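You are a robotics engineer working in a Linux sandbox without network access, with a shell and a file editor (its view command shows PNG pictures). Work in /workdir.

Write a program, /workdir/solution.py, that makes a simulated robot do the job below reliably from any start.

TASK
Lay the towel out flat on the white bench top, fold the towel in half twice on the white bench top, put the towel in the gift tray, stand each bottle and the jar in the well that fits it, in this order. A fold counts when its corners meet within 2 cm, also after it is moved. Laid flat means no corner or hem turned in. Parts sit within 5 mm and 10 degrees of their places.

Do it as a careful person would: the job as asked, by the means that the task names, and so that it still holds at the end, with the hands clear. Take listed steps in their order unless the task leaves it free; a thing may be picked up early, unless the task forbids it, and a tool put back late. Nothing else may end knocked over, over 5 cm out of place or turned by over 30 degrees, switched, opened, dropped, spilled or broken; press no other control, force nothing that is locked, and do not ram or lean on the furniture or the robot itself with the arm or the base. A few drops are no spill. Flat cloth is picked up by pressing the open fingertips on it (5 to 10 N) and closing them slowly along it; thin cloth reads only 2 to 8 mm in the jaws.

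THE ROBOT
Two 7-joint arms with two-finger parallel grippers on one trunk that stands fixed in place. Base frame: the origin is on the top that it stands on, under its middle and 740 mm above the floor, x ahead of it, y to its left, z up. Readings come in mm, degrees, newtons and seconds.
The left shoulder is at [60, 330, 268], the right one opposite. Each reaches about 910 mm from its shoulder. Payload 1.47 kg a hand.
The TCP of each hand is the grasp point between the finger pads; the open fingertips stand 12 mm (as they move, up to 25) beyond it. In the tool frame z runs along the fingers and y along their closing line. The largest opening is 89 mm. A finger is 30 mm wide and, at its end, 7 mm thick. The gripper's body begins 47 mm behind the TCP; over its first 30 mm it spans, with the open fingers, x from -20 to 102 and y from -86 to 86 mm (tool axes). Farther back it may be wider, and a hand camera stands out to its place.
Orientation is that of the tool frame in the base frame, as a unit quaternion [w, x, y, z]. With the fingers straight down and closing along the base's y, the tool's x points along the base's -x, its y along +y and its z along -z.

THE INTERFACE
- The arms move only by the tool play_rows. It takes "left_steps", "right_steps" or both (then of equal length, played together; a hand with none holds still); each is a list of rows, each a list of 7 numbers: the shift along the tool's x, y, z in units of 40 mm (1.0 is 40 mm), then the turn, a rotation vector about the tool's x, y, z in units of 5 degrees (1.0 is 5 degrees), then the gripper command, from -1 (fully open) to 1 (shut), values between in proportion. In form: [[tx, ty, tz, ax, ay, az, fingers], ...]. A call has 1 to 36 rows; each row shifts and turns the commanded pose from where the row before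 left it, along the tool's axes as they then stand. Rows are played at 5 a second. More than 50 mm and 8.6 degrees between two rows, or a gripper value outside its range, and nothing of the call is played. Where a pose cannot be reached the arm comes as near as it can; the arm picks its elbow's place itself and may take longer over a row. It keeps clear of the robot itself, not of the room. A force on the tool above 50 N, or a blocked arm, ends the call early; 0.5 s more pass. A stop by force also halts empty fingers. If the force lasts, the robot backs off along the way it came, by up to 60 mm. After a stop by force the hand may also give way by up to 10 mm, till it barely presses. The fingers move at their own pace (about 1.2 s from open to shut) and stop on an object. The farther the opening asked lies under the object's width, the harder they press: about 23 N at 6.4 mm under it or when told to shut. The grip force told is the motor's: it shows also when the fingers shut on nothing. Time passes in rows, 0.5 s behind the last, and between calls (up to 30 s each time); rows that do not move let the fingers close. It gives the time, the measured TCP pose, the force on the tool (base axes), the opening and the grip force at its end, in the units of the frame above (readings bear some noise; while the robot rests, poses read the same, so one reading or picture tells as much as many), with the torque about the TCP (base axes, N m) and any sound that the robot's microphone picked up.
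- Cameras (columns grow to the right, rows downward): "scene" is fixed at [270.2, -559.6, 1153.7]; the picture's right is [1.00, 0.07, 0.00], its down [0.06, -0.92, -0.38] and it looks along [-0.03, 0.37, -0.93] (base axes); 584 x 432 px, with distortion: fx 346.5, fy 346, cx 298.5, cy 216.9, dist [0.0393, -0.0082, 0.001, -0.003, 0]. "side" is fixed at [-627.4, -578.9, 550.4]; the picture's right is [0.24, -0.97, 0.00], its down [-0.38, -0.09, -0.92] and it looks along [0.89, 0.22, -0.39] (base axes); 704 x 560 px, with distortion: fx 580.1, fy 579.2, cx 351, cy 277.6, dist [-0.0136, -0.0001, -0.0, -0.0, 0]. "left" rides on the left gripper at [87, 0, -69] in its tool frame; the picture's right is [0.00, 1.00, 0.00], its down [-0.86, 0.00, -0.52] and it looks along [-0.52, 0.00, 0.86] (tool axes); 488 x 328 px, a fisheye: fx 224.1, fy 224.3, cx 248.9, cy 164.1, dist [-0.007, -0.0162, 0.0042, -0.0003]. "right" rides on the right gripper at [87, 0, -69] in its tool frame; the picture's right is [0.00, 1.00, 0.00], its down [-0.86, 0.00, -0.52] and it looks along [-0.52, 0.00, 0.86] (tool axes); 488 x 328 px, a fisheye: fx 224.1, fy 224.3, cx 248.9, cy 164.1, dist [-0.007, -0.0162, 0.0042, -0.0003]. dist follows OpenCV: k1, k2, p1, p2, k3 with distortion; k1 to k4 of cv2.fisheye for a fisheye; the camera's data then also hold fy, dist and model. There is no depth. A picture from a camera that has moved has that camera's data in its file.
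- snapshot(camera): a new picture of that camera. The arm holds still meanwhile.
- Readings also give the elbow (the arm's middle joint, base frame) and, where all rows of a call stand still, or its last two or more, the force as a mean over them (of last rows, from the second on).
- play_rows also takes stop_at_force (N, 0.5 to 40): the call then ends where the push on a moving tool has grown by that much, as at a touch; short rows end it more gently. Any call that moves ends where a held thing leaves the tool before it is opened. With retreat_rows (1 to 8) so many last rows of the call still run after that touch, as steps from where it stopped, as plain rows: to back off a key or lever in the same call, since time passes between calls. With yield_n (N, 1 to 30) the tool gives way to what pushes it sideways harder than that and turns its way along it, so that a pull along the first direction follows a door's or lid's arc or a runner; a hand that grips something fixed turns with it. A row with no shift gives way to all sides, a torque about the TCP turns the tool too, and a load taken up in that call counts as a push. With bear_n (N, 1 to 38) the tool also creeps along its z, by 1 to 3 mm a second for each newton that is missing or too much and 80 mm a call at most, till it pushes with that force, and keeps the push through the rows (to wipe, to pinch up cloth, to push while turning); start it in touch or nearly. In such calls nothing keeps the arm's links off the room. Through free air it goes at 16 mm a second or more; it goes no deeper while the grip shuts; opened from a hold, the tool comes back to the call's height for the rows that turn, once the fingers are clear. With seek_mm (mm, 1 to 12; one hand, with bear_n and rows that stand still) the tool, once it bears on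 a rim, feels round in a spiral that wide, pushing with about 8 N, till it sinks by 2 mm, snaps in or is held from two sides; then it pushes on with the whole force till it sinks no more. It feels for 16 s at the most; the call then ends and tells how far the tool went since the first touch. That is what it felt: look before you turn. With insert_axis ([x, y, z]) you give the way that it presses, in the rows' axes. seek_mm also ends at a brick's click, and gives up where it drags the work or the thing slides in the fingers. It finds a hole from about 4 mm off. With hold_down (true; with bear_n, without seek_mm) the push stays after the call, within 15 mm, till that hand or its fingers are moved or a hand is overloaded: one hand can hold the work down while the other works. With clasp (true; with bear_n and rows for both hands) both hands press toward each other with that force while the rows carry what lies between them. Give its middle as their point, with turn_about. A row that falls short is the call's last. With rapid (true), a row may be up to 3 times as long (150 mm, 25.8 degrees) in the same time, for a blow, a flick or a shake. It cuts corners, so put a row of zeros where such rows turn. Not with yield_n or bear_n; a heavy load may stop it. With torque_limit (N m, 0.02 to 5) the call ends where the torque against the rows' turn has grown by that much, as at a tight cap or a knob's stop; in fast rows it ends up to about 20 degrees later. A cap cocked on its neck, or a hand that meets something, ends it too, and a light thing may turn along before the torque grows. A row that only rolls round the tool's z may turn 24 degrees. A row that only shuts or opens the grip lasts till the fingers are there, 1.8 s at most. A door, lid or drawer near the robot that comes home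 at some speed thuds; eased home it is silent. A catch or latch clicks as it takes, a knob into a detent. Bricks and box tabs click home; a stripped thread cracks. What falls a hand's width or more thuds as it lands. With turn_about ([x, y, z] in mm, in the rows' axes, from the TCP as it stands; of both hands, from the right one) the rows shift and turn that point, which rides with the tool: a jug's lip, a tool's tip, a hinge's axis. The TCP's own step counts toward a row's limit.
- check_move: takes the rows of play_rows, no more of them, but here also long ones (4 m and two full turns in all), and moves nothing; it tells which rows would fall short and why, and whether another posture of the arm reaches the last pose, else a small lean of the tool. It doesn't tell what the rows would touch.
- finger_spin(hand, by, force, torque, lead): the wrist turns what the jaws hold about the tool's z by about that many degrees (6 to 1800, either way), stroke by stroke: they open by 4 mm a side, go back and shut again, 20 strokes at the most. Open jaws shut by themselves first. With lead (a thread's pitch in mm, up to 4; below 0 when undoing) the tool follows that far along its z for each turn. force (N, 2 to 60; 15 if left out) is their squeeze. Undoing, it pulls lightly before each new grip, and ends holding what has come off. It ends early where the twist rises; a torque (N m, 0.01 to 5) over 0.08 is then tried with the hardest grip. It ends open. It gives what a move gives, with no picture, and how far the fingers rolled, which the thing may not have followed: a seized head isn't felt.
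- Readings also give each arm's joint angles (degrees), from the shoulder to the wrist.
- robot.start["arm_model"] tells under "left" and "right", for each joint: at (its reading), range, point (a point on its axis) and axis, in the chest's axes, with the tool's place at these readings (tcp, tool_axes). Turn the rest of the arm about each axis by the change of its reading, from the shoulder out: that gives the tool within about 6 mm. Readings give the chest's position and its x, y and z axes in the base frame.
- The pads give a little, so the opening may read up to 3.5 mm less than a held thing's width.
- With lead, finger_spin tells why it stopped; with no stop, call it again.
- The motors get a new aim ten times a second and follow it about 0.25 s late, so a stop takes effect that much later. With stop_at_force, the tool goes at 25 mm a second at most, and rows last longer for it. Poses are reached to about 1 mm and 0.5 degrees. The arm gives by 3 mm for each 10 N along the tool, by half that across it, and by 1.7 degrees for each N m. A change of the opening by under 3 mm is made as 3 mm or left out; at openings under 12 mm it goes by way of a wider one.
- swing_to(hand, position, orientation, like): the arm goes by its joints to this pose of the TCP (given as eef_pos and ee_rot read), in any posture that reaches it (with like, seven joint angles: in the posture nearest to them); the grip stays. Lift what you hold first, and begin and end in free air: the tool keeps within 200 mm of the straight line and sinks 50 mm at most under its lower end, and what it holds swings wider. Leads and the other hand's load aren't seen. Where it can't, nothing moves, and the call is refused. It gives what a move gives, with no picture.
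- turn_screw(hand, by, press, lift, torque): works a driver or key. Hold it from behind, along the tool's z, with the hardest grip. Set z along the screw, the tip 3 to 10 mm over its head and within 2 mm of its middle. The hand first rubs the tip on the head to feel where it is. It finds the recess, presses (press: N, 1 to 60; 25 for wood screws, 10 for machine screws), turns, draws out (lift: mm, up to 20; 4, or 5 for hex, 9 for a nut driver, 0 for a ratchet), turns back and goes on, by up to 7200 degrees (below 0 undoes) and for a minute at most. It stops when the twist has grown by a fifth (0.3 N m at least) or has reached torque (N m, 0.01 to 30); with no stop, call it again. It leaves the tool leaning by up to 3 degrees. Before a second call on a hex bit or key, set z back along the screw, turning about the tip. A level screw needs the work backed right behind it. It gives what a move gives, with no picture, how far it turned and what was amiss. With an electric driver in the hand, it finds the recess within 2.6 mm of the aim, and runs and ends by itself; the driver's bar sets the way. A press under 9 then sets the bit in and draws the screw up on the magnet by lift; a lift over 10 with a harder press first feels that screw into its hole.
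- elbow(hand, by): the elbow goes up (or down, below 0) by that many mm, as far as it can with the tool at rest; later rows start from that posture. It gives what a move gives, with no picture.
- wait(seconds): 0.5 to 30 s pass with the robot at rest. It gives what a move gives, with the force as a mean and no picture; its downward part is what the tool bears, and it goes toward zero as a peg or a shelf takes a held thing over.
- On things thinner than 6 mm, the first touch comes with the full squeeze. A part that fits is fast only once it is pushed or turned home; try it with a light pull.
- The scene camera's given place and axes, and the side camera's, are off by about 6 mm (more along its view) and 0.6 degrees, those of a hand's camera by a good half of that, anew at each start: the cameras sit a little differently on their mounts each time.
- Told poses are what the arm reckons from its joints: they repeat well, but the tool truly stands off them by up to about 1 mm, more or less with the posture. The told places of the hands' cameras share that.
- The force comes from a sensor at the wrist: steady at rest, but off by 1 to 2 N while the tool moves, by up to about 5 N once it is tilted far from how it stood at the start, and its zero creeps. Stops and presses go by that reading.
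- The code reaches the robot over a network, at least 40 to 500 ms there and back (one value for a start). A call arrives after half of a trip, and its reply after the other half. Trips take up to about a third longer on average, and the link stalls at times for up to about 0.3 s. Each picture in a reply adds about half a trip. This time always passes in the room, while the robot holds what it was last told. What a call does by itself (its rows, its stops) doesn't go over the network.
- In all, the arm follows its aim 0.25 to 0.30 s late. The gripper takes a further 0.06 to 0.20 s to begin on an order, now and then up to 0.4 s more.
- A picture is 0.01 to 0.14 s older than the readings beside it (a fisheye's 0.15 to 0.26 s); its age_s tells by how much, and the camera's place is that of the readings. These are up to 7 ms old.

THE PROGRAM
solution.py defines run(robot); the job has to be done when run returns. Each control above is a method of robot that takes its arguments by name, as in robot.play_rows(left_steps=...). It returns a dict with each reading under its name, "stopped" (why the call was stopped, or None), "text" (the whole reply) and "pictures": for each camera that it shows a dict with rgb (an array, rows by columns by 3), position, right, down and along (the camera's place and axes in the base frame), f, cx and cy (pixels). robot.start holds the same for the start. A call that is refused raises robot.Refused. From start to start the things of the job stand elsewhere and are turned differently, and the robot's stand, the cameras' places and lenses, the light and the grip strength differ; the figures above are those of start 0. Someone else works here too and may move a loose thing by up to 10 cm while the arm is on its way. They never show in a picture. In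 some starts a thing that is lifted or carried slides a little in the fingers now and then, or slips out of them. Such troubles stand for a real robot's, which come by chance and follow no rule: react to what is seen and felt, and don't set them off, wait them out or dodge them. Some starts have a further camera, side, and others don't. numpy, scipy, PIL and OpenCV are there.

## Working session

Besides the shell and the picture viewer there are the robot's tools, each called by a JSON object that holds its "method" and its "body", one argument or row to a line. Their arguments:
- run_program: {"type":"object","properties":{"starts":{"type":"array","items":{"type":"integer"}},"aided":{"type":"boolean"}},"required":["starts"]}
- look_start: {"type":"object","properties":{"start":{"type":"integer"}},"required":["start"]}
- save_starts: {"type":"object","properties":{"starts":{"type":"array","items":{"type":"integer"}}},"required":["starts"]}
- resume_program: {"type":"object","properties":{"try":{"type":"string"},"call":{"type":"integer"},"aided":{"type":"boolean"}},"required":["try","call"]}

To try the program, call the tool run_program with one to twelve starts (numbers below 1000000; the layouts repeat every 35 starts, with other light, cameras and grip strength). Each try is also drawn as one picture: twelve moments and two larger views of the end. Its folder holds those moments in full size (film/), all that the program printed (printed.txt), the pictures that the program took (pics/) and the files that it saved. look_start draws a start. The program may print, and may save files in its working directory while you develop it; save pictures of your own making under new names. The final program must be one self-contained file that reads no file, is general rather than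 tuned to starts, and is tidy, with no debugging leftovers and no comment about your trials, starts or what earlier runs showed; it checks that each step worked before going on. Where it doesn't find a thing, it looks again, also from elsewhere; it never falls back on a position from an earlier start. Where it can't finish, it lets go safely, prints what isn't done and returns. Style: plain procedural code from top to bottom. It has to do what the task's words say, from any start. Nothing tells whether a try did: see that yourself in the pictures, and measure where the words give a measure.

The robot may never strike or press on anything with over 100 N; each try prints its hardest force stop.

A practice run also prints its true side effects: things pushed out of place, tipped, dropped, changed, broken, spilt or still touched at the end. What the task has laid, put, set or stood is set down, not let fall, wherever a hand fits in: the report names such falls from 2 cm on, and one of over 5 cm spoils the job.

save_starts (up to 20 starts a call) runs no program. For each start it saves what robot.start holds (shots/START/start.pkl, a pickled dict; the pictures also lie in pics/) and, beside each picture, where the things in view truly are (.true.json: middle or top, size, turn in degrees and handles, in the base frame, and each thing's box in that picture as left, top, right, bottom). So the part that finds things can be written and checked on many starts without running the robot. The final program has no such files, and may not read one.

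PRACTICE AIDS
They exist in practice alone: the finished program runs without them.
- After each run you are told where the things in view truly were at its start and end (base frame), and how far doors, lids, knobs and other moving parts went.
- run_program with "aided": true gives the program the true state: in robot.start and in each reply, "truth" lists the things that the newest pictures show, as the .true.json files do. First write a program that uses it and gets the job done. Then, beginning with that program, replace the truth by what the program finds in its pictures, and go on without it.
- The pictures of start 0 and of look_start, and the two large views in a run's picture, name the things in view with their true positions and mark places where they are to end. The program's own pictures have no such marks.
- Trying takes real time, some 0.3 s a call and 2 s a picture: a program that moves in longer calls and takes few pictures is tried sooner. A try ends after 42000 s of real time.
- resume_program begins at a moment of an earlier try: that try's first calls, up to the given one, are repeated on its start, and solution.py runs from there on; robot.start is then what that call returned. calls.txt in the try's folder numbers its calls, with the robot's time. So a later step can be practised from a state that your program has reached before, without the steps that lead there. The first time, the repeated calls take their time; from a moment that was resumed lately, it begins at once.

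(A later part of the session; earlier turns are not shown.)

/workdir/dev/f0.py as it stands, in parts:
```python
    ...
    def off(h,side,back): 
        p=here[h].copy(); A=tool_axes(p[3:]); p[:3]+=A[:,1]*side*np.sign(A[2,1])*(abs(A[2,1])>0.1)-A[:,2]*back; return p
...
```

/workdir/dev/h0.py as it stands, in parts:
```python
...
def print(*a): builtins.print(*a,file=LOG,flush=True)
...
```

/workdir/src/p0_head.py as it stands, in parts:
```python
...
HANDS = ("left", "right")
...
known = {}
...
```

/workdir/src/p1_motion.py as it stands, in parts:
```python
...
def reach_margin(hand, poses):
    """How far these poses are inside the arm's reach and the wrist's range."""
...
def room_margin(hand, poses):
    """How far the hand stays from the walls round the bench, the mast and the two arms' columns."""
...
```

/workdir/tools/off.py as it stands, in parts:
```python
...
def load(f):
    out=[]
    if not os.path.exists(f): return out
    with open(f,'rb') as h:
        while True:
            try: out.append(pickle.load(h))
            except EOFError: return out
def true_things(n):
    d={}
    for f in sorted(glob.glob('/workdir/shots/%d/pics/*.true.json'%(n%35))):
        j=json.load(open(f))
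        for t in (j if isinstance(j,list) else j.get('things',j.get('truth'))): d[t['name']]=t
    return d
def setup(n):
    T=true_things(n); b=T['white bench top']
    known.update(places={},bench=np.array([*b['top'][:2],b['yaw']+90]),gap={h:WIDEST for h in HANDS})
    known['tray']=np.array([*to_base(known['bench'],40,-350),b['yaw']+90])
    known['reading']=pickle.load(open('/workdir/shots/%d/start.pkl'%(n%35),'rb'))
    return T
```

```bash
cd /workdir; cat src/p2_vision.py src/p3_towel_vision.py
```

```text
# ---------------------------------------------------------------- pictures

def picture(camera):
    return known["robot"].snapshot(camera=camera)["pictures"][camera]


def project(pic, points):
    d = np.asarray(points, float) - pic["position"]
    x, y, z, k = d @ pic["right"], d @ pic["down"], d @ pic["along"], pic["dist"]
    if pic["model"] == "fisheye":
        r = np.hypot(x, y) + 1e-9
        theta = np.arctan2(r, z)
        t2 = np.minimum(theta, 1.5) ** 2
        scale = theta * (1 + t2 * (k[0] + t2 * (k[1] + t2 * (k[2] + t2 * k[3])))) / r
        u, v = x * scale, y * scale
    else:
        x, y = (np.clip(c / np.maximum(z, 1e-3), -1.4, 1.4) for c in (x, y))
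        r2 = x * x + y * y
        scale = 1 + r2 * (k[0] + r2 * (k[1] + r2 * k[4]))
        u = x * scale + 2 * k[2] * x * y + k[3] * (r2 + 2 * x * x)
        v = y * scale + k[2] * (r2 + 2 * y * y) + 2 * k[3] * x * y
    return np.stack([u * pic["f"] + pic["cx"], v * pic["fy"] + pic["cy"]], -1)


def sample(pic, image, points, z):
    """The values that an image of this camera shows at points (rows by columns by 2) of a level plane."""
    uv = project(pic, np.concatenate([points, np.full(points.shape[:-1] + (1,), z)], -1)).astype(np.float32)
    return cv2.remap(image, uv[..., 0], uv[..., 1], cv2.INTER_LINEAR)


def grid(centre, half, mm):
    ticks = np.arange(-half, half + mm / 2, mm)
    return np.stack(np.meshgrid(centre[0] + ticks, centre[1] + ticks), -1)


def unhidden(pic):
    """1 where a picture shows the room, 0 on a fisheye's dark rim and on the hand's own open fingers."""
    v, u = np.indices(pic["rgb"].shape[:2])
    seen = (u > 1) & (v > 1) & (u < u.max() - 1) & (v < v.max() - 1)
    if pic["model"] == "fisheye":
        x, y = (u - pic["cx"]) / pic["f"], (v - pic["cy"]) / pic["f"]
        seen &= (np.hypot(x, y) < 1.0) & ((y < 0.09) | ((abs(x) < 0.25) & (y < 0.48)))
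    return seen.astype(np.float32)


def balanced(pic):
    """The picture's colours, scaled so that the white bench reads 1."""
    rgb = pic["rgb"].astype(np.float32)
    pixels = rgb[unhidden(pic) > 0][::5]
    pale = pixels[np.ptp(pixels, axis=1) < 0.25 * pixels.max(1)]
    light = pale.sum(1)
    return rgb / np.median(pale[light >= np.percentile(light, 50)], axis=0)


def view_pose(hand, point, height, yaw):
    """The pose that holds the camera over a point, with that point in the middle of the picture's free part."""
    p = pose(point, height, unwound(hand, point, yaw), 15)
    p[:3] -= tool_axes(p[3:]) @ CAMERA_ON_TOOL
    return p


def look_down(point, height, yaws, hands=HANDS):
    """Take a picture from above a point, with the hand and the yaw that get there best. Returns hand and picture."""
    options = []
    for hand, yaw, back in itertools.product(hands, yaws, (0, 50, 100, 150)):
        over = point + back * unit(np.array([380.0, 0.0]) - point)
        goal = view_pose(hand, over, height, yaw)
        margin = min(reach_margin(hand, goal), room_margin(hand, goal))
        now = pose_of(hand)
        effort = np.linalg.norm(goal[:2] - now[:2]) / 5 + abs(goal[3] - now[3])
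        options.append((20 * min(margin, 10) - 4 * back - effort, hand, goal))
    _, hand, goal = max(options, key=lambda option: option[0])
    travel({hand: goal}, {hand: WIDEST})
    return hand, picture(hand)


# ---------------------------------------------------------------- seeing the towel

def resampled(contour):
    """A closed contour with one point a millimetre, running counter-clockwise."""
    if cv2.contourArea(contour.astype(np.float32), True) < 0:
        contour = contour[::-1]
    closed = np.vstack([contour, contour[:1]])
    run = np.concatenate([[0], np.cumsum(np.linalg.norm(np.diff(closed, axis=0), axis=1))])
    at = np.arange(0, run[-1], 1.0)
    return np.column_stack([np.interp(at, run, closed[:, 0]), np.interp(at, run, closed[:, 1])])


def towel_in(pic, centre, half=380, z=3.0, mm=1.0):
    """The towel's outline on a level plane, or None where the picture does not show it."""
    points = grid(centre, half, mm)
    top = sample(pic, balanced(pic), points, z)
    seen = sample(pic, unhidden(pic), points, z) > 0.99
    red, green, blue = np.moveaxis(cv2.GaussianBlur(top, (0, 0), 1.0), -1, 0)
    pink = (red + blue) / 2 - green
    sure = (pink > 0.2 * (red + green + blue + 0.2) / 3) & (red > blue) & (blue > 0.9 * green) & seen
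    count, labels, stats, _ = cv2.connectedComponentsWithStats(sure.astype(np.uint8))
    if count < 2 or stats[1:, cv2.CC_STAT_AREA].max() * mm * mm < 3000:
        return None
    sure = (labels == 1 + stats[1:, cv2.CC_STAT_AREA].argmax()).astype(np.uint8)
    inner = cv2.erode(sure, np.ones((7, 7), np.uint8)).astype(np.float32)
    weight = cv2.GaussianBlur(inner, (0, 0), 6)
    level = cv2.GaussianBlur(pink * inner, (0, 0), 6) / np.maximum(weight, 1e-4)
    mask = ((pink > level / 2) & (weight > 0.003) & seen | (inner > 0)).astype(np.uint8)
    contour = max(cv2.findContours(mask, cv2.RETR_EXTERNAL, cv2.CHAIN_APPROX_NONE)[0], key=cv2.contourArea)[:, 0]
    open_view = cv2.erode(seen.astype(np.uint8), np.ones((7, 7), np.uint8), borderValue=0)
    outline = resampled(points[0, 0] + mm * contour.astype(float))
    return {"outline": outline, "area": cv2.contourArea(outline.astype(np.float32)), "picture": pic,
            "centre": points[mask > 0].mean(0), "whole": open_view[contour[:, 1], contour[:, 0]].all()}


def fitted_line(points):
    middle = points.mean(0)
    way = np.linalg.svd(points - middle, full_matrices=False)[2][0]
    return middle, way * np.sign(way @ (points[-1] - points[0]))


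def crossing(line_a, line_b):
    (p, u), (q, v) = line_a, line_b
    return p + u * np.linalg.lstsq(np.column_stack([u, -v]), q - p, rcond=None)[0][0]


def straight_run(outline, start, sense):
    """How far the outline runs straight on from a corner, and its direction there."""
    length = 20
    for longer in range(30, min(len(outline) // 2, 520), 10):
        points = outline[(start + sense * np.arange(5, longer)) % len(outline)]
        middle, way = fitted_line(points)
        if abs((points - middle) @ [-way[1], way[0]]).max() > 1.5 + 0.015 * longer:
            break
        length = longer
    return length, fitted_line(outline[(start + sense * np.arange(5, min(length, 50))) % len(outline)]), \
        outline[(start + sense * length) % len(outline)]


def shadow_beside(pic, grey, tip, way, outward, length):
    """How much darker the bench is just outside an edge than farther off: a crease throws a shadow, a hem hardly."""
    along = tip + np.arange(8, min(length, 50), 3)[:, None] * way
    profile = np.median(sample(pic, grey, along[:, None] + np.arange(5, 24, 2)[:, None] * outward, 0.0), axis=0)
    return max(0.0, 1 - profile[:2].mean() / max(profile[3:].max(), 1e-3))


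def corners_of(towel):
    """The outline's pointed places, each with how much it looks like one of the towel's own corners (0 to 1)."""
    outline, pic = towel["outline"], towel["picture"]
    grey = balanced(pic)[..., 1].copy()
    ahead, behind = np.roll(outline, -16, 0) - outline, outline - np.roll(outline, 16, 0)
    bend = wrap(np.degrees(np.arctan2(ahead[:, 1], ahead[:, 0]) - np.arctan2(behind[:, 1], behind[:, 0])))
    peaks = (bend > 35) & (bend >= np.max([np.roll(bend, k) for k in range(-14, 15)], axis=0))
    corners = []
    for i in np.nonzero(peaks)[0]:
        runs = [straight_run(outline, i, sense) for sense in (1, -1)]
        ways = [line[1] for _, line, _ in runs]
        angle = wrap(heading(ways[1]) - heading(ways[0]))
        if not 0 < angle < 150:
            continue
        tip = crossing(runs[0][1], runs[1][1])
        blunt = np.linalg.norm(outline - tip, axis=1).min()
        if blunt > 7:
            tip = outline[i]
        shadow = max(shadow_beside(pic, grey, tip, way, direction(heading(way) - 90 * sense), run[0])
                     for way, run, sense in zip(ways, runs, (1, -1)))
        shortest = min(run[0] for run in runs)
        likeness = np.exp(-((angle - 90) / 22) ** 2 - (max(shadow - 0.1, 0) / 0.08) ** 2 - (max(blunt - 3, 0) / 4) ** 2) \
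            * min(1.0, 0.4 + shortest / 80)
        corners.append({"tip": tip, "inward": heading(ways[0] + ways[1]), "angle": angle, "shadow": shadow,
                        "likeness": likeness, "edges": [(run[0], unit(run[2] - tip)) for run in runs]})
    return corners


def long_axis(outline):
    (_, _), (width, height), angle = cv2.minAreaRect(outline.astype(np.float32))
    return angle if width > height else angle + 90


def search_towel():
    """A rough outline of the towel, from the fixed camera or else from the hands'."""
    middle = known["bench"][:2]
    towel = towel_in(picture("scene"), middle, 760, mm=2.0)
    if towel is None:
        travel({})
        towel = towel_in(picture("scene"), middle, 760, mm=2.0)
    for y in (0, 300, -300):
        if towel is None:
            towel = towel_in(look_down(np.array([350.0, y]), 520, (0,))[1], middle, 760, mm=2.0)
    if towel is None:
        raise Trouble("the towel is not to be seen")
    return towel


def look_at_towel(centre=None, axis=90.0, height=490):
    """The towel's whole outline, seen from right above it."""
    towel = None
    for _ in range(4):
        if centre is None:
            rough = search_towel()
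            centre, axis = rough["centre"], long_axis(rough["outline"])
        hand, pic = look_down(centre, height, (axis + 90, axis - 90))
        towel = towel_in(pic, centre)
        if towel is not None and towel["whole"]:
            break
        centre, axis = (None, axis) if towel is None else (towel["centre"], long_axis(towel["outline"]))
        height += 25
    if towel is None:
        raise Trouble("the towel is not to be seen")
    return {**towel, "hand": hand}
```

```bash
cd /workdir; cat src/p5_flatten.py src/p6_fold.py
```

```text
# ---------------------------------------------------------------- laying the towel flat

TOUCH_Z = 28.0      # height of the TCP when the shut fingertips rest on one layer of cloth
TIP_INSET = 16.0    # how far inside a corner the middle of the jaws is set
PINCH_GAP = 46.0


def bench_margin(points):
    """How far these points are inside the free part of the bench: left of the tray and not too near to be grasped."""
    along, across = to_frame(known["bench"], points)
    columns = [np.linalg.norm(points - SHOULDER[hand][:2], axis=-1).min() - 200 for hand in HANDS]
    return min((BENCH_SIZE[0] / 2 - abs(along)).min(), (BENCH_SIZE[1] / 2 - abs(across)).min(), *columns,
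               (to_frame(known["tray"], points)[1] - TRAY_SIZE[1] / 2).min(), np.linalg.norm(points, axis=-1).min() - 150)


def outline_of(frame, width, depth):
    """The corners of a cloth in a frame: far left, far right, near left, near right."""
    return to_base(frame, np.array([1, 1, -1, -1]) * depth / 2, np.array([1, -1, 1, -1]) * width / 2)


def place_for(width, depth):
    """A frame for a cloth of this size, with room round it and each half within one hand's reach."""
    if (width, depth) not in known["places"]:
        best = (-np.inf, None)
        for x, y, angle in itertools.product(range(340, 501, 20), range(-100, 301, 20), range(-45, 46, 15)):
            frame = np.array([x, y, angle], float)
            corners = outline_of(frame, width, depth)
            margin = bench_margin(corners) - 20
            for hand, own in (("left", corners[0::2]), ("right", corners[1::2])):
                radii = np.linalg.norm(own - SHOULDER[hand][:2], axis=1)
                margin = min(margin, 690 - radii.max())
            margin = min(margin, BENCH_SIZE[0] / 2 - 60 - to_frame(known["bench"], corners)[0].max())
            score = min(margin, 40) - 0.3 * abs(angle) - 0.05 * np.hypot(x - 410, y)
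            best = max(best, (score, frame), key=lambda entry: entry[0])
        known["places"][width, depth] = best[1]
    return known["places"][width, depth]


def pinch(grips, gap=PINCH_GAP, force=7):
    """Press the open fingertips on the cloth at these poses and close them slowly. True if each hand has cloth."""
    travel({hand: at_height(p, 130) for hand, p in grips.items()}, {hand: gap for hand in grips}, 130)
    go({hand: [at_height(p, 60)] for hand, p in grips.items()})
    move({hand: [p] for hand, p in grips.items()}, step=14)
    openings = np.concatenate([np.full(4, gap), np.linspace(gap, 0, 10), np.zeros(2)])
    for _ in range(3):
        stopped = play({hand: np.tile(pose_of(hand), (len(openings), 1)) for hand in grips},
                       {hand: openings for hand in grips}, bear_n=force)
        if not let_slip(stopped):
            break
        openings = np.concatenate([np.linspace(max(gap_of(hand) for hand in grips), 0, 8), np.zeros(2)])
    go({hand: [at_height(pose_of(hand), pose_of(hand)[2] + 25)] for hand in grips})
    return holding(grips)


def holding(hands):
    return all(gap_of(hand) > 1.2 for hand in hands)


def let_go(hands, gap=PINCH_GAP):
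    """Open the fingers where they are and lift them clear."""
    set_fingers({hand: gap for hand in hands}, 4)
    go({hand: [at_height(pose_of(hand), pose_of(hand)[2] + 30), at_height(pose_of(hand), 150)] for hand in hands})


def put_down(hands):
    """Lower whatever cloth the hands still have onto the bench and let it go."""
    if any(holding([hand]) for hand in hands):
        go({hand: [at_height(pose_of(hand), 100)] for hand in hands})
        move({hand: [at_height(pose_of(hand), TOUCH_Z + 8)] for hand in hands}, step=12, stop_at_force=5)
    let_go(hands)


def tip_grips(hand, corner):
    """The two poses that take a corner with one finger on the bench before its tip and one on the cloth."""
    point = corner["tip"] + TIP_INSET * direction(corner["inward"])
    return [pose(point, TOUCH_Z + 5, unwound(hand, point, corner["inward"] + turn)) for turn in (90, -90)]


def grip_margin(hand, grip):
    over_tray = to_frame(known["tray"], grip)[1] - TRAY_SIZE[1] / 2 - 30
    return min(way_margin({hand: [grip, at_height(grip, 130)]}), over_tray)


def slant(depth, lead):
    """(distance left to go, height) along the way down that draws a hanging cloth of this depth out on the bench.

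    The slant is flatter by lead where the cloth first touches down, which keeps its lower end from turning under.
    """
    low = TOUCH_Z + 5
    return [(depth + 10 + lead, depth + 40), (0.65 * depth, low + 0.62 * depth), (25, low + 12), (0, low)]


def plan_one_hand(corner):
    """The best way for one hand to hang the towel from this corner and draw it out across the bench."""
    frame = place_for(540, 200)
    plans = []
    for hand, lead, end, shift in itertools.product(HANDS, (110, 55, 0, -60), (270, 230, 190), (0, -40)):
        line = [(to_base(frame, shift, SIDE[hand] * (back - end)), z) for back, z in slant(TOWEL_DIAGONAL + 10, lead)]
        for grip in tip_grips(hand, corner):
            yaw = unwound(hand, line[-1][0], frame[2] + 90 * SIDE[hand] + wrap(grip[3] - corner["inward"]))
            way = [at_height(grip, 200)] + [pose(point, z, yaw) for point, z in line]
            margin = min(grip_margin(hand, grip), way_margin({hand: way}), bench_margin(line[0][0]) - 30)
            score = 10 * min(margin, 5) + lead / 2 + end / 2 + shift / 4 - abs(yaw - grip[3]) / 10
            plans.append((score, margin, hand, grip, way))
    return max(plans, key=lambda plan: plan[0])[1:]


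def spread_with_one_hand(hand, grip, way):
    """Hang the towel from one point and draw it out. Returns where it lies then, if it was held to the end."""
    if not pinch({hand: grip}):
        return let_go([hand])
    go({hand: way[:2]})
    shake = [at_height(way[1], way[1][2] - drop) for drop in (45, 90, 45, 0, 45, 90, 45, 0, 0, 0, 0)]
    go({hand: shake}, step=49)
    go({hand: way[2:]}, step=35)
    kept = holding([hand])
    let_go([hand])
    if kept:
        drawn = way[-1][:2] - way[1][:2]
        return {"centre": way[-1][:2] - 230 * unit(drawn), "axis": heading(drawn), "held": [way[-1][:2]], "span": 0}


def side_by_side(frame, along, span, z, yaws):
    """Poses of both hands, span apart across a frame."""
    return {hand: pose(to_base(frame, along, SIDE[hand] * span / 2), z, frame[2] + yaws[hand]) for hand in HANDS}


def joined(steps):
    return {hand: [step[hand] for step in steps] for hand in steps[0]}


def laying_way(frame, span, depth, trail, yaws, lead):
    """Both hands come down at a slant, so that the hanging cloth is drawn out toward the side trail of them."""
    return joined([side_by_side(frame, trail * (back + 11 - depth / 2), span, z, yaws) for back, z in slant(depth, lead)])


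def plan_laying(span, size, trail, yaws):
    """The frame and the way that lay a hanging cloth of this size (width, depth) with the longest lead."""
    plans = []
    for side, lead, shift in itertools.product((trail, -trail), range(90, -150, -30), range(-60, 81, 20)):
        frame = place_for(*size).copy()
        frame[:2] = to_base(frame, shift, 0)
        way = laying_way(frame, span, size[1], side, yaws, lead)
        margin = min(way_margin(way), bench_margin(outline_of(frame, *size)) - 25)
        plans.append((10 * min(margin, 0) + lead - abs(shift) / 4 + 100 * (side == trail), frame, way))
    return max(plans, key=lambda plan: plan[0])[1:]


def plan_two_hands(a, b):
    """The best way for two hands to take these corners and hold them up side by side, or None."""
    frame = place_for(TOWEL_LONG, TOWEL_SHORT)
    plans = []
    for corners in ({"left": a, "right": b}, {"left": b, "right": a}):
        line = heading(corners["left"]["tip"] - corners["right"]["tip"])
        if abs(wrap(line - 90)) > 105:
            continue
        turn = wrap(frame[2] + 90 - line)
        leans = {hand: wrap(corners[hand]["inward"] - line - 90 - 90 * SIDE[hand]) for hand in HANDS}
        for pair in itertools.product(*(tip_grips(hand, corners[hand]) for hand in HANDS)):
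            grips = dict(zip(HANDS, pair))
            span = np.linalg.norm(pair[0][:2] - pair[1][:2])
            middle = (pair[0][:2] + pair[1][:2]) / 2
            yaws = {hand: grips[hand][3] + turn - frame[2] + np.clip(leans[hand], -45, 45) - leans[hand]
                    for hand in HANDS}
            steps = []
            for part in (0.25, 0.5, 0.75, 1):
                here = np.array([*(middle + part * (to_base(frame, -100, 0) - middle)), line - 90 + part * turn])
                steps.append(side_by_side(here, 0, span - 10, 30 + 460 * min(1, 0.15 + part), yaws))
                for hand in HANDS:
                    steps[-1][hand][3] = grips[hand][3] + part * (frame[2] + yaws[hand] - grips[hand][3])
            lift = joined(steps)
            margin = min(way_margin({hand: [grips[hand], *lift[hand]] for hand in HANDS}),
                         *(grip_margin(hand, grips[hand]) for hand in HANDS))
            laid = max(way_margin(laying_way(frame, 410, TOWEL_SHORT, trail, yaws, 0)) for trail in (1, -1))
            trail = 1 if leans["left"] > leans["right"] else -1
            plans.append((min(margin, 25) + min(laid, 25) - abs(turn) / 20, margin, grips, lift, yaws, trail))
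    best = max(plans, key=lambda plan: plan[0], default=None)
    return best[2:] if best and best[1] > 0 else None


def pull_taut(frame, along, z, yaws):
    """Move the hands apart until the cloth between them is taut. Returns how far apart they are then."""
    def tension():
        return (force_on("right") - force_on("left"))[:2] @ direction(frame[2] + 90) / 2

    known["reading"] = known["robot"].wait(seconds=0.5)
    slack = tension()
    for _ in range(4):
        stopped = move(joined([side_by_side(frame, along, 505, z, yaws)]), step=10, stop_at_force=2.0)
        known["reading"] = known["robot"].wait(seconds=0.5)
        if not stopped or not holding(HANDS) or tension() - slack > 0.7:
            break
    span = np.linalg.norm(pose_of("left")[:2] - pose_of("right")[:2])
    return span - 4 - 4 * max(tension() - slack, 0)


def spread_with_two_hands(grips, lift, yaws, trail):
    """Hang the towel taut between two points and lay it down. Returns where it lies, if it was held to the end."""
    if not pinch(grips):
        return put_down(HANDS)
    go(lift)
    span = pull_taut(place_for(TOWEL_LONG, TOWEL_SHORT), -100, lift["left"][-1][2], yaws) if holding(HANDS) else 0
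    if not holding(HANDS):
        return put_down(HANDS)
    size = (TOWEL_SHORT, TOWEL_LONG) if span < 320 else (TOWEL_LONG, TOWEL_SHORT) if span < 440 else (TOWEL_DIAGONAL, 225)
    frame, way = plan_laying(span, size, trail, yaws)
    go({hand: way[hand][:1] * 6 for hand in HANDS}, step=30)
    go(way, step=30)
    kept = holding(HANDS)
    let_go(HANDS)
    if kept:
        return {"centre": frame[:2], "axis": frame[2] + (90 if span > 320 else 0),
                "held": [way[hand][-1][:2] for hand in HANDS], "span": span}


def edge_between(a, b):
    """'long' or 'short' if two corners look like the ends of that edge of the towel, else None."""
    gap = b["tip"] - a["tip"]
    length = np.linalg.norm(gap)
    aims = [max((way @ unit(gap) * sign, run) for run, way in corner["edges"]) for corner, sign in ((a, 1), (b, -1))]
    aligned = [cosine > 0.96 for cosine, _ in aims]
    seen = sum(run for cosine, run in aims if cosine > 0.96)
    if all(aligned) or seen > 0.55 * length:
        if TOWEL_SHORT + 35 < length < TOWEL_LONG + 25:
            return "long"
        if abs(length - TOWEL_SHORT) < 35:
            return "short"
    return None


def ranked_pairs(corners, last):
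    """Pairs of corners, the most promising first."""
    pairs = []
    for a, b in itertools.combinations(corners, 2):
        edge = edge_between(a, b)
        length = np.linalg.norm(a["tip"] - b["tip"])
        worth = {"long": 3.0, "short": 1.2, None: 0.2 if length > TOWEL_LONG + 25 else 0.5 + length / 600}[edge]
        if last and last["span"] and a["held"] and b["held"]:
            worth *= 0.05
        elif last and last["span"] > TOWEL_LONG and not a["held"] and not b["held"]:
            worth *= 0.2
        pairs.append((worth * a["trust"] * b["trust"], a, b))
    return sorted(pairs, key=lambda pair: -pair[0])


def flat_corners(towel):
    """The four corners, in order round the outline, if the towel lies flat with nothing turned in; else None."""
    corners = [corner for corner in corners_of(towel) if abs(corner["angle"] - 90) < 25]
    if len(corners) != 4 or not towel["whole"]:
        return None
    tips = np.array([corner["tip"] for corner in corners])
    sides = np.linalg.norm(np.roll(tips, -1, 0) - tips, axis=1)
    wanted = np.roll([TOWEL_LONG, TOWEL_SHORT] * 2, int(sides[0] < sides[1]))
    shape = tips.astype(np.float32)
    astray = max(abs(cv2.pointPolygonTest(shape, tuple(point), True)) for point in towel["outline"][::5])
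    flat = abs(sides - wanted).max() < 15 and astray < 12 and towel["area"] > 0.95 * TOWEL_LONG * TOWEL_SHORT
    return corners if flat else None


def spread_once(towel, last, attempt):
    """Take the best two corners, or else the best one, and spread the towel from them."""
    corners = corners_of(towel)
    for corner in corners:
        corner["held"] = bool(last) and any(np.linalg.norm(corner["tip"] - p) < 50 for p in last["held"])
        corner["trust"] = max(corner["likeness"], 0.3 * (corner["held"] and corner["angle"] < 110))
    for worth, a, b in ranked_pairs(corners, last)[:6]:
        plan = plan_two_hands(a, b) if worth > 0.06 else None
        if plan:
            return spread_with_two_hands(*plan)
    for corner in corners:
        corner["worth"] = corner["likeness"] * (0.3 if corner["held"] else 1) + (150 - corner["angle"]) / 600
    middle = {"tip": towel["centre"], "inward": 37.0 * attempt, "worth": 0}
    for corner in sorted(corners + [middle], key=lambda c: -c["worth"]):
        margin, *plan = plan_one_hand(corner)
        if margin > 0:
            return spread_with_one_hand(*plan)
    raise Trouble("no part of the towel is within reach")


def lay_flat():
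    """Spread the towel until it lies flat. Returns its corners."""
    last = None
    for attempt in range(14):
        towel = look_at_towel(last["centre"], last["axis"]) if last else look_at_towel()
        corners = flat_corners(towel)
        if corners:
            return corners
        last = spread_once(towel, last, attempt)
    raise Trouble("the towel would not lie flat")


# ---------------------------------------------------------------- folding

CREASE_INSET = 20.0     # how far inside the cloth's edge a hand takes the crease
TILT = 35.0


def measure_towel(centre, axis, height):
    """The towel's outline from two opposite views, which cancels the camera's offset on its mount."""
    towel = look_at_towel(centre, axis, height)
    yaws = [pose_of(towel["hand"])[3] + 180 + turn for turn in (0, 20, -20)]
    pic = look_down(towel["centre"], towel["picture"]["position"][2], yaws, [towel["hand"]])[1]
    other = towel_in(pic, towel["centre"])
    if other is not None and other["whole"] and np.linalg.norm(other["centre"] - towel["centre"]) < 25:
        shift = (other["centre"] - towel["centre"]) / 2
        towel.update(outline=towel["outline"] + shift, centre=towel["centre"] + shift)
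    return towel


def middle_line(outline, axis):
    """The frame and the length of the line that halves a four-cornered outline across this axis."""
    ends = []
    for side in (90, -90):
        corners = [outline[(outline @ (direction(axis) * sense + direction(axis + side))).argmax()] for sense in (1, -1)]
        ends.append(outline[np.linalg.norm(outline - np.mean(corners, axis=0), axis=1).argmin()])
    return np.array([*np.mean(ends, axis=0), heading(ends[0] - ends[1]) - 90]), np.linalg.norm(ends[0] - ends[1])


def on_crease(frame, along, z, hold, tilt=0.0):
    """Poses of both hands on a line across a frame: wrists splayed apart, fingers tilted toward the far side."""
    poses = side_by_side(frame, along - 25 * np.sin(np.radians(tilt)), hold["span"], z, hold["yaws"])
    for hand in HANDS:
        sense = np.sin(np.radians(hold["yaws"][hand]))
        poses[hand][4:] = -hold["splay"][hand] * SIDE[hand] * sense, -tilt * sense
    return poses


def crease_holds(frame, span):
    """The ways in which two hands can take the ends of the line across a frame's middle, the best first."""
    holds = []
    for flip, cameras, splay in itertools.product((0, 180), ((90, -90), (-90, -90), (90, 90)), (0, 4, 8)):
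        turned = np.array([*frame[:2], wrap(frame[2] + flip)])
        ends = {hand: to_base(turned, 0, SIDE[hand] * span / 2) for hand in HANDS}
        nearer = min(HANDS, key=lambda hand: np.linalg.norm(ends[hand]))
        hold = {"frame": turned, "span": span, "splay": {nearer: splay, OTHER[nearer]: splay / 2},
                "yaws": {hand: unwound(hand, ends[hand], turned[2] + yaw) - turned[2] for hand, yaw in zip(HANDS, cameras)}}
        if abs(turned[2]) < 115:
            hold["margin"] = way_margin(joined([on_crease(turned, 0, z, hold) for z in (TOUCH_Z, 130)]))
            holds.append(hold)
    return sorted(holds, key=lambda hold: sum(hold["splay"].values()) - min(hold["margin"], 30))


def folding_way(hold, target, depth, trail):
    """Lift the crease until both halves hang, carry it to the target and lay the halves down together.

    The hems first sweep the bench almost level, which turns them all the same way.
    """
    half = depth / 2
    steps = ((half + 50, half + 24, 0), (half - 30, half - 14, 0), (25, 48, TILT), (0, TOUCH_Z + 7, TILT))
    down = [on_crease(target, trail * (back + 20 - half / 2), z, hold, trail * tilt) for back, z, tilt in steps]
    return joined([on_crease(hold["frame"], 0, half + 35, hold), *down])


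def plan_fold(frame, depth, width, margin_after):
    """The hold, the way and the target that halve a cloth's depth, or None. margin_after rates a target."""
    best = (0, None)
    for hold in crease_holds(frame, width - 2 * CREASE_INSET):
        targets = [np.array([x, y, hold["frame"][2] + turn]) for x, y, turn in
                   itertools.product(range(320, 481, 30), range(-180, 301, 30), range(-45, 46, 15))]
        targets.sort(key=lambda t: np.linalg.norm(t[:2] - frame[:2]) + 2 * abs(t[2] - hold["frame"][2]))
        for target in targets if hold["margin"] > best[0] else []:
            rating = min(hold["margin"], bench_margin(outline_of(target, width, depth / 2)) - 15)
            for trail in (1, -1) if rating > best[0] else ():
                way = folding_way(hold, target, depth, trail)
                margin = min(rating, bench_margin(outline_of(target, width, depth / 2 + 80)), way_margin(way))
                if margin > best[0]:
                    best = max(best, (min(margin, margin_after(target)), (hold, way, target)), key=lambda b: b[0])
            if best[0] > 12:
                return best[1]
    return best[1]
```

```bash
cd /workdir; cat dev/hooks.py dev/f0.py dev/e9.py dev/e6.py dev/mk.sh; cat tools/obsview.py tools/off.py tools/mont.py
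```

```text
# ---- practice-only logging
import pickle, builtins, time as _time
np.set_printoptions(suppress=True,linewidth=220,precision=1)
LOG=open('log.txt','w'); OBS=[]
def log(*a): builtins.print(*a,file=LOG,flush=True)
def truth(name,r=None):
    for t in (r or known['last']).get('truth',[]):
        if t['name']==name: return t
def brief(h): return '%s %s gap %.1f/%.0fN F%s'%(h[0],np.round(pose_of(h)[:4]).astype(int).tolist(),gap_of(h),known['reading'][h+'_finger_force'],np.round(force_on(h)).astype(int).tolist())
def now(): return '[c%d %.0fs]'%(known.get('calls',0),known['reading']['time'])
class Counted:
    def __init__(s,r): s.r=r; s.start=r.start; s.Refused=r.Refused
    def __getattr__(s,n):
        f=getattr(s.r,n)
        def g(**k):
            known['calls']=known.get('calls',0)+1; out=f(**k); known['last']=out
            if out.get('stopped') and 'as much as was asked' not in out['stopped']: log('   STOP',now(),out['stopped'][:150])
            if 'short' in out['text'] and n!='check_move': log('   SHORT',now(),[l for l in out['text'].split('\n') if 'short' in l][0][:200])
            return out
        return g
def record(cam,name,tag,**more):
    OBS.append(dict(cam=cam,truth=truth('towel'),all=known['last'].get('truth'),tag=tag,name=name,call=known.get('calls',0),poses={h:pose_of(h) for h in HANDS},**more))
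    with open('obs.pkl','ab') as f: pickle.dump(OBS[-1],f)
def tw():
    t=truth('towel'); return t and (np.int32(t['own_corners']).tolist(),t['lies_open'],t['top_z'])
def wrap_fn(name,after):
    if name not in globals(): return
    f=globals()[name]
    def g(*a,**k):
        out=f(*a,**k); after(out,*a,**k); return out
    globals()[name]=g
def _look(out,*a,**k):
    record(out['picture'],'hand','top',centre=out['centre'])
    log(now(),'#%d look'%(len(OBS)-1),'area %.2f'%(out['area']/TOWEL_LONG/TOWEL_SHORT),out['whole'],tw())
wrap_fn('look_at_towel',_look)
def _pinch(out,grips,*a,**k):
    log(now(),' pinch',out,*[brief(h) for h in grips])
    with open('grips.pkl','ab') as f: pickle.dump((len(OBS)-1,grips),f)
wrap_fn('pinch',_pinch)
wrap_fn('pull_taut',lambda out,*a,**k: log(now(),' span %.0f'%out,*[brief(h) for h in HANDS]))
def _lg(hands,*a,**k):
    log(now(),' let_go',*[brief(h) for h in hands]); return _let_go(hands,*a,**k)
_let_go=let_go; let_go=_lg
def shot(c,tag):
    cam=picture(c); record(cam,c,tag); log(now(),'#%d'%(len(OBS)-1),tag,tw()); return cam
def begin_aided(robot):
    robot=Counted(robot); r=robot.start
    known.update(robot=robot,reading=r,last=r,gap={h:(r[h+'_finger_gap'] if r[h+'_finger_gap']>15 else 0) for h in HANDS},places={})
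    b=truth('white bench top'); known['bench']=np.array([*b['top'][:2],b['yaw']+90])
    known['tray']=np.array([*to_base(known['bench'],40,-350),b['yaw']+90])
def mism():
    c=np.array(truth('towel')['own_corners']); return [round(np.linalg.norm((c[i]-c[j])[:2])) for i,j in ((0,1),(2,3),(0,3),(1,2),(0,2),(1,3))]
def at(F,al,ac,z,hand,yaw,tilt=0):
    p=to_base(F,al-25*np.sin(np.radians(tilt)),ac)
    return pose(p,z,unwound(hand,p,F[2]+yaw),0,-tilt*np.sin(np.radians(yaw)))
def release(hands,o=24):
    here={h:pose_of(h) for h in hands}; g0=max(gap_of(h) for h in hands)
    def off(h,side,back): 
        p=here[h].copy(); A=tool_axes(p[3:]); p[:3]+=A[:,1]*side*np.sign(A[2,1])*(abs(A[2,1])>0.1)-A[:,2]*back; return p
    ks=(0.3,0.6,1,1,1)
    play({h:np.array([off(h,k*(o-g0)/2,0) for k in ks]) for h in hands},{h:[g0+(o-g0)*k for k in ks] for h in hands})
    go({h:[off(h,(o-g0)/2,50),np.array([*off(h,0,50)[:2],150,here[h][3],0,0])] for h in hands},step=25)
def hang_fold(F,depth,holds,trail,gap,centre,bias=0,lead=50,tilt=0,zend=0,opening=24,extra=8):
    """holds: hand -> (across, yaw)"""
    d=depth/2; H=list(holds)[0]
    P=lambda al,z,t=0:{h:at(F,al,ac,z,h,yaw,t) for h,(ac,yaw) in holds.items()}
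    pinch(P(trail*bias,34),gap)
    lay=joined([P(centre+trail*(back-d/2+12),z+zend,trail*tilt*k) for (back,z),k in zip(slant(d-gap/2+extra,lead),(0,0.2,1,1))]); log('margin',way_margin(lay))
    go(joined([P(0,lay[H][0][2]+12)]),step=25)
    go({h:lay[h][:1]*5 for h in holds},step=25); shot(H,'h')
    go(lay,step=20); shot(H,'h'); log(*[brief(h) for h in holds])
    release(list(holds),opening)
    return to_base(F,centre,0)
def pinch2(hand,inner,out_dir,gap,yaw,force=7,z=36,slide=1.0):
    """inner: where the inner finger's face stands; the outer finger sweeps toward it"""
    P=lambda g,zz: pose(inner+direction(out_dir)*(gap/2+slide*(g-gap)/2),zz,yaw)
    travel({hand:P(gap,130)},{hand:gap},130); go({hand:[P(gap,65)]}); move({hand:[P(gap,z)]},step=14)
    play({hand:np.tile(pose_of(hand),(4,1))},bear_n=force); z0=pose_of(hand)[2]; log('   touch z %.1f'%z0)
    gs=np.r_[np.linspace(gap,0,11)[1:],0,0]; lag=np.r_[gap,gs[:-1]]
    play({hand:np.array([P(max(g,10),z0) for g in lag])},{hand:gs},bear_n=force)
    log(now(),'pinch2',brief(hand),tw())
    go({hand:[at_height(pose_of(hand),pose_of(hand)[2]+25)]})
def fold2h(t,axis,depth,gap,after,opening):
    F,w=middle_line(t['outline'],axis); hold,way,target=plan_fold(F,depth,w,after); log(F,w,hold,target)
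    pinch(on_crease(hold['frame'],0,34,hold),gap); log(tw())
    go({h:way[h][:1]+way[h][1:2]*5 for h in HANDS},step=25); shot('left','h')
    go({h:way[h][2:3] for h in HANDS},step=20); shot('left','h')
    go({h:way[h][3:] for h in HANDS},step=20); shot('left','h'); log(*[brief(h) for h in HANDS])
    release(HANDS,opening)
    return target
def run(robot):
    begin_aided(robot)
    t=look_at_towel(np.array([446.,0]),90,490)
    T=fold2h(t,long_axis(t['outline']),437,50,lambda t: crease_holds(t+[0,0,90],178)[0]['margin'],24)
    t=measure_towel(T[:2],T[2]+90,400); log(mism())
    T=fold2h(t,long_axis(t['outline']),272,54,lambda t: 650-np.linalg.norm(t[:2]-SHOULDER['right'][:2]),30)
    t=look_at_towel(T[:2],T[2]+90,350); log(mism(),cv2.minAreaRect(t['outline'].astype(np.float32)))
def run(robot):
    begin_aided(robot)
    last=None
    try:
      for attempt in range(6):
        towel = look_at_towel(last["centre"], last["axis"]) if last else look_at_towel()
        if flat_corners(towel) or truth('towel')['lies_open']>0.97: log('FLAT',bool(flat_corners(towel))); break
        if attempt==5: break
        last = spread_once(towel, last, attempt)
    except Exception:
        import traceback; log(traceback.format_exc())
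#!/bin/bash
cd /workdir; python3 - "$@" <<'P'
import sys,ast
s='\n\n\n'.join(open(f).read().strip('\n') for f in sys.argv[1:])+'\n'
ast.parse(s); open('solution.py','w').write(s)
P
import sys,pickle,glob,os
exec(''.join(open(f).read() for f in sorted(glob.glob('/workdir/src/p[0-3]*.py'))))
def load(f):
    out=[]
    if not os.path.exists(f): return out
    with open(f,'rb') as h:
        while True:
            try: out.append(pickle.load(h))
            except EOFError: return out
# obsview.py out cols size tags(comma or all) rundirs[:i,j] ; each run starts a new row
if __name__=='__main__':
  out,cols,sz,tags=sys.argv[1],int(sys.argv[2]),int(sys.argv[3]),sys.argv[4].split(',')
  R=int(os.environ.get('R',290)); tiles=[]
  for d in sys.argv[5:]:
    d,_,sel=d.partition(':'); sel=[int(v) for v in sel.split(',')] if sel else None
    G=load(d+'/grips.pkl')
    for k,o in enumerate(load(d+'/obs.pkl')):
        if (tags!=['all'] and o['tag'] not in tags) or (sel and k not in sel): continue
        cam,t=o['cam'],o['truth']
        if o['tag']!='top':
            im=cam['rgb'].copy()
            if t:
                for i,c in enumerate(t['own_corners']): cv2.putText(im,str(i),tuple(int(v) for v in project(cam,c)),0,0.5,(255,255,0),1)
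            if t and cam['model']!='fisheye':
                u,v=project(cam,t['centre']); r=130; im=cv2.getRectSubPix(im,(2*r,2*r),(float(u),float(v)))
            else: im=im[:,80:408]
            im=cv2.resize(im,(sz,sz),interpolation=cv2.INTER_AREA)
        else:
            c=o['centre']; mm=2*R/sz
            im=sample(cam,balanced(cam),grid(c,R,mm),3.)[:sz,:sz]; im=np.ascontiguousarray(np.clip(im*215,0,255).astype(np.uint8).transpose(1,0,2)[::-1,::-1])
            px=lambda q:(int((c[1]+R-q[1])/mm),int((c[0]+R-q[0])/mm))
            if t:
                for i,q in enumerate(t['own_corners']): cv2.circle(im,px(q),2,(0,255,255),-1); cv2.putText(im,'%d'%i,px(q),0,0.4,(255,255,0),1)
            tw=towel_in(cam,c)
            for q in corners_of(tw) if tw else []:
                if q['likeness']>0.08: cv2.putText(im,'%d'%(q['likeness']*10),px(q['tip']-22*direction(q['inward'])+[-8,8]),0,0.4,(0,0,0),1)
            for i,g in G:
                if i==k:
                    for h,p in g.items(): cv2.line(im,px(p[:2]+23*direction(p[3]+90)),px(p[:2]-23*direction(p[3]+90)),(0,160,0) if h=='left' else (0,0,255),2)
        cv2.putText(im,'%s #%d %s %s'%(os.path.basename(d.rstrip('/')).replace('start',''),k,o['tag'],t and t['lies_open']),(2,12),0,0.42,(0,0,255),1)
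        tiles.append(im)
    while len(tiles)%cols and not os.environ.get('FLOW'): tiles.append(np.zeros((sz,sz,3),np.uint8))
  while len(tiles)%cols: tiles.append(np.zeros((sz,sz,3),np.uint8))
  cv2.imwrite(out,np.vstack([np.hstack(tiles[i:i+cols]) for i in range(0,len(tiles),cols)])[...,::-1])
# offline helper: exec(open('/workdir/tools/off.py').read()); loads the program and sets bench/tray
import sys,pickle,glob,os,json,time
exec('\n'.join(open(f).read() for f in sorted(glob.glob('/workdir/src/p*.py'))))
np.set_printoptions(suppress=True,linewidth=200,precision=1)
def load(f):
    out=[]
    if not os.path.exists(f): return out
    with open(f,'rb') as h:
        while True:
            try: out.append(pickle.load(h))
            except EOFError: return out
def true_things(n):
    d={}
    for f in sorted(glob.glob('/workdir/shots/%d/pics/*.true.json'%(n%35))):
        j=json.load(open(f))
        for t in (j if isinstance(j,list) else j.get('things',j.get('truth'))): d[t['name']]=t
    return d
def setup(n):
    T=true_things(n); b=T['white bench top']
    known.update(places={},bench=np.array([*b['top'][:2],b['yaw']+90]),gap={h:WIDEST for h in HANDS})
    known['tray']=np.array([*to_base(known['bench'],40,-350),b['yaw']+90])
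    known['reading']=pickle.load(open('/workdir/shots/%d/start.pkl'%(n%35),'rb'))
    return T
import sys,glob,os
from PIL import Image, ImageDraw
# usage: mont.py out cols width files...
out,cols,w=sys.argv[1],int(sys.argv[2]),int(sys.argv[3]); fs=sys.argv[4:]
ims=[Image.open(f).convert('RGB') for f in fs]
h=max(int(im.size[1]*w/im.size[0]) for im in ims)
W=Image.new('RGB',(cols*w,((len(ims)+cols-1)//cols)*h))
for i,(im,f) in enumerate(zip(ims,fs)):
    im=im.resize((w,int(im.size[1]*w/im.size[0])),Image.LANCZOS); ImageDraw.Draw(im).text((3,3),os.path.basename(f)[:-4],fill=(255,255,0))
    W.paste(im,((i%cols)*w,(i//cols)*h))
W.save(out)
```

View /workdir/start0/pics/000_scene.png

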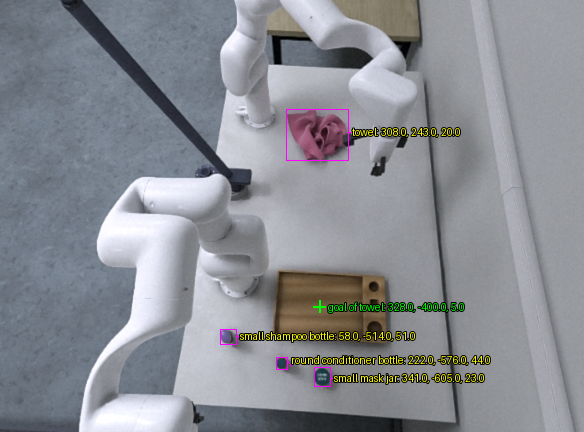

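```bash
cd /workdir; cat runs/022_start27/log.txt; cat runs/022_start27/calls.txt | tail -45; ls runs/022_start27; python3 - <<'P'
exec(open('/workdir/tools/off.py').read())
T=true_things(0)
for k,v in T.items(): print(k,v)
P
```

```text
[c2 135s] #0 look area 0.97 True ([[587, 209, 3], [318, 218, 3], [314, -219, 3], [585, -214, 8]], 0.98, 9.0)
[440.   -3.4  88.6] 272.07817750570433 {'frame': array([440. ,  -3.4,  88.6]), 'span': np.float64(232.07817750570433), 'splay': {'left': 8, 'right': 4.0}, 'yaws': {'left': np.float64(-90.0), 'right': np.float64(-90.0)}, 'margin': np.float64(30.215591159641065)} [380.  -60.   58.6]
[c7 156s]  pinch True l [325, 0, 51, -2] gap 4.4/25N F[0, 0, 0] r [556, -6, 49, -2] gap 4.8/16N F[0, 0, 0]
([[585, 192, 3], [309, 198, 3], [309, -198, 3], [583, -198, 8]], 0.93, 39.0)
[c9 162s] #1 h ([[411, -282, 17], [190, -123, 14], [168, -158, 15], [402, -296, 19]], 0.07, 233.0)
[c11 164s] #2 h ([[422, -263, 4], [186, -118, 3], [180, -135, 3], [413, -276, 9]], 0.2, 195.0)
[c13 168s] #3 h ([[443, -224, 5], [208, -76, 3], [205, -86, 6], [438, -229, 14]], 0.51, 27.0)
l [336, 88, 36, -32] gap 4.4/25N F[0, 0, 1] r [533, -33, 35, -32] gap 4.8/16N F[1, 0, 1]
   SHORT [c15 170s] right hand out of reach, approached as far as the arm can: row 3 (row 3: the arm is stretched; short by 6.0 mm and 0.0 degrees)
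   SHORT [c16 172s] right hand out of reach, approached as far as the arm can: row 1 (row 1: the arm is stretched; short by 11.0 mm and 0.0 degrees)
   SHORT [c18 173s] right hand out of reach, approached as far as the arm can: row 1 (row 1: the arm is stretched; short by 21.0 mm and 0.0 degrees)
   SHORT [c20 175s] right hand out of reach, approached as far as the arm can: row 1 (row 1: the arm is stretched; short by 19.0 mm and 0.0 degrees)
   SHORT [c22 176s] right hand out of reach, approached as far as the arm can: row 1 (row 1: the arm is stretched; short by 12.0 mm and 0.0 degrees)
[c23 178s] #4 look area 0.33 False ([[443, -224, 5], [208, -76, 3], [205, -86, 6], [438, -229, 14]], 0.51, 28.0)
   SHORT [c24 178s] right hand out of reach, approached as far as the arm can: row 1 (row 1: the arm is stretched; short by 25.0 mm and 0.0 degrees)
[278, 273, 7, 10, 275, 276]
[330.8 -53.4  56. ] 183.67430509123278 {'frame': array([330.8, -53.4,  56. ]), 'span': np.float64(143.67430509123278), 'splay': {'left': 8, 'right': 4.0}, 'yaws': {'left': np.float64(-270.0), 'right': np.float64(-90.0)}, 'margin': np.float64(40.70330509421905)} [320.  30.  71.]
[c31 204s]  pinch True l [271, -14, 54, -214] gap 12.0/20N F[0, 0, 0] r [389, -93, 52, -34] gap 11.2/24N F[0, 0, 0]
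([[437, -217, 6], [218, -60, 3], [216, -64, 8], [430, -221, 14]], 0.4, 44.0)
[c33 208s] #5 h ([[503, 122, 24], [277, 177, 54], [274, 171, 62], [497, 103, 27]], 0.12, 151.0)
[c35 210s] #6 h ([[488, 75, 3], [255, 107, 14], [251, 98, 22], [482, 50, 3]], 0.14, 114.0)
[c37 213s] #7 h ([[497, 12, 3], [246, 86, 3], [239, 72, 3], [483, 1, 3]], 0.27, 32.0)
l [232, -6, 36, -199] gap 11.6/20N F[2, 0, 1] r [368, -53, 36, -18] gap 10.8/23N F[-3, 1, 1]
[c41 224s] #8 look area 0.30 True ([[499, 12, 3], [247, 88, 3], [240, 74, 3], [485, 1, 3]], 0.29, 28.0)
[263, 256, 18, 16, 266, 253] ((361.3105773925781, 8.473915100097656), (135.11785888671875, 292.1039733886719), 73.14283752441406)
42 128.1 s play_rows
43 129.6 s play_rows
44 132.9 s play_rows
45 133.2 s snapshot
46 134.8 s play_rows
47 135.1 s snapshot
48 141.2 s play_rows
49 142.4 s play_rows
50 143.6 s play_rows
51 154.5 s play_rows
52 156.0 s play_rows
53 161.9 s play_rows
54 162.2 s snapshot
55 164.1 s play_rows
56 164.3 s snapshot
57 168.1 s play_rows
58 168.3 s snapshot
59 170.2 s play_rows
60 171.7 s play_rows
61 173.2 s play_rows
62 173.4 s snapshot
63 174.8 s play_rows
64 175.0 s snapshot
65 176.3 s play_rows
66 176.5 s snapshot
67 177.9 s play_rows
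68 178.1 s snapshot
69 179.4 s play_rows
70 179.6 s snapshot
71 190.2 s play_rows
72 194.0 s play_rows
73 195.3 s play_rows
74 196.4 s play_rows
75 202.8 s play_rows
76 203.8 s play_rows
77 208.3 s play_rows
78 208.6 s snapshot
79 210.4 s play_rows
80 210.7 s snapshot
81 213.3 s play_rows
82 213.6 s snapshot
83 215.5 s play_rows
84 217.8 s play_rows
85 224.2 s play_rows
86 224.4 s snapshot
calls.txt
film
film.png
grips.pkl
log.txt
obs.pkl
pics
printed.txt
solution.py
towel {'name': 'towel', 'centre': [308.0, 243.0, 20.0], 'corners': [[283.0, 354.0, 16.0], [168.0, 341.0, 4.0], [261.0, 133.0, 3.0], [410.0, 222.0, 3.0]], 'top_z': 88.0, 'own_corners': [[318.0, 175.0, 3.0], [400.0, 269.0, 3.0], [168.0, 341.0, 4.0], [311.0, 125.0, 27.0]], 'lies_open': 0.32, 'box': [1, 274, 137, 342]}
white bench top {'name': 'white bench top', 'top': [320.0, -50.0, 0.0], 'size': [1280.0, 800.0], 'yaw': -90.0}
tray {'name': 'tray', 'top': [328.0, -400.0, 5.0], 'size': [193.0, 274.0], 'yaw': -90.0}
round conditioner bottle {'name': 'round conditioner bottle', 'centre': [222.0, -576.0, 44.0], 'size': [32.0, 32.0, 88.0], 'yaw': -48.0, 'tilt': 0, 'foot_top_z': [0.0, 88.0], 'box': [468, 340, 490, 393]}
small shampoo bottle {'name': 'small shampoo bottle', 'centre': [58.0, -514.0, 51.0], 'size': [38.0, 26.0, 102.0], 'yaw': -62.0, 'tilt': 0, 'foot_top_z': [0.0, 102.0], 'box': [415, 381, 445, 450]}
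small mask jar {'name': 'small mask jar', 'centre': [341.0, -605.0, 23.0], 'size': [46.0, 46.0, 46.0], 'yaw': -178.0, 'tilt': 0, 'foot_top_z': [0.0, 46.0], 'box': [485, 328, 512, 362]}
```

```bash
cd /workdir; python3 - <<'P'
exec(open('/workdir/tools/off.py').read())
setup(27); print(known['bench'],known['tray'])
O=load('runs/022_start27/obs.pkl')
for i in (3,4):
    o=O[i]; print(i,o['poses'],o['cam']['position'],o['cam']['along'],[ (h,round(reach_margin(h,o['poses'][h])),round(room_margin(h,o['poses'][h]))) for h in HANDS])
print(known['reading']['arm_model']['right'])
P
R=330 python3 tools/obsview.py view/a.png 5 300 all runs/022_start27:3,4,7,8; ls runs/022_start27/pics | head -30
```

```text
[ 320. -250.    0.] [ 360. -600.    0.]
3 {'left': array([336.3,  88.4,  35.8, -31.5,   8.1, -34.8]), 'right': array([533. , -32.7,  35. , -31.5,  -3.9, -35.1])} [423.   81.6 104.4] [-0.6 -0.2 -0.8] [('left', 203, 206), ('right', 15, 40)]
4 {'left': array([342.5, 110.1, 162.3, -31.5,   8.1, -34.7]), 'right': array([538.7, -23.6, 132.9, -31.4,  -3.9, -34.7])} [429.1 103.4 231. ] [-0.6 -0.2 -0.8] [('left', 202, 205), ('right', -3, 35)]
{'at': [-87.49, -15.15, -1.13, 114.15, -0.28, 81.01, 91.46], 'range': [[-175.0, 175.0], [-116.0, 118.0], [-175.0, 175.0], [-3.0, 181.0], [-175.0, 175.0], [-95.0, 178.0], [-175.0, 175.0]], 'point': [[60.0, -330.0, 0.0], [60.0, -330.0, 0.0], [56.7, -253.5, 282.9], [57.8, -304.2, 296.6], [66.4, -654.5, 319.5], [66.4, -654.5, 319.5], [68.3, -730.4, 222.5]], 'axis': [[0.0, 0.0, 1.0], [0.999, 0.0437, 0.0], [-0.0114, 0.2611, 0.9653], [0.9997, 0.0247, 0.0051], [0.0252, -0.9873, -0.1566], [0.9997, 0.0255, 0.0003], [0.0003, 0.0003, -1.0]], 'slides': [False, False, False, False, False, False, False], 'tcp': [68.4, -730.4, 72.7], 'tool_axes': [[-1.0, -0.0001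, -0.0003], [-0.0001, 1.0, 0.0003], [0.0003, 0.0003, -1.0]]}
063_right.json
063_right.png
065_right.json
065_right.png
074_left.json
074_left.png
077_left.json
077_left.png
079_left.json
079_left.png
084_left.json
084_left.png
086_left.json
086_left.png
088_left.json
088_left.png
090_left.json
090_left.png
092_left.json
092_left.png
102_left.json
102_left.png
104_left.json
104_left.png
106_left.json
106_left.png
111_right.json
111_right.png
```

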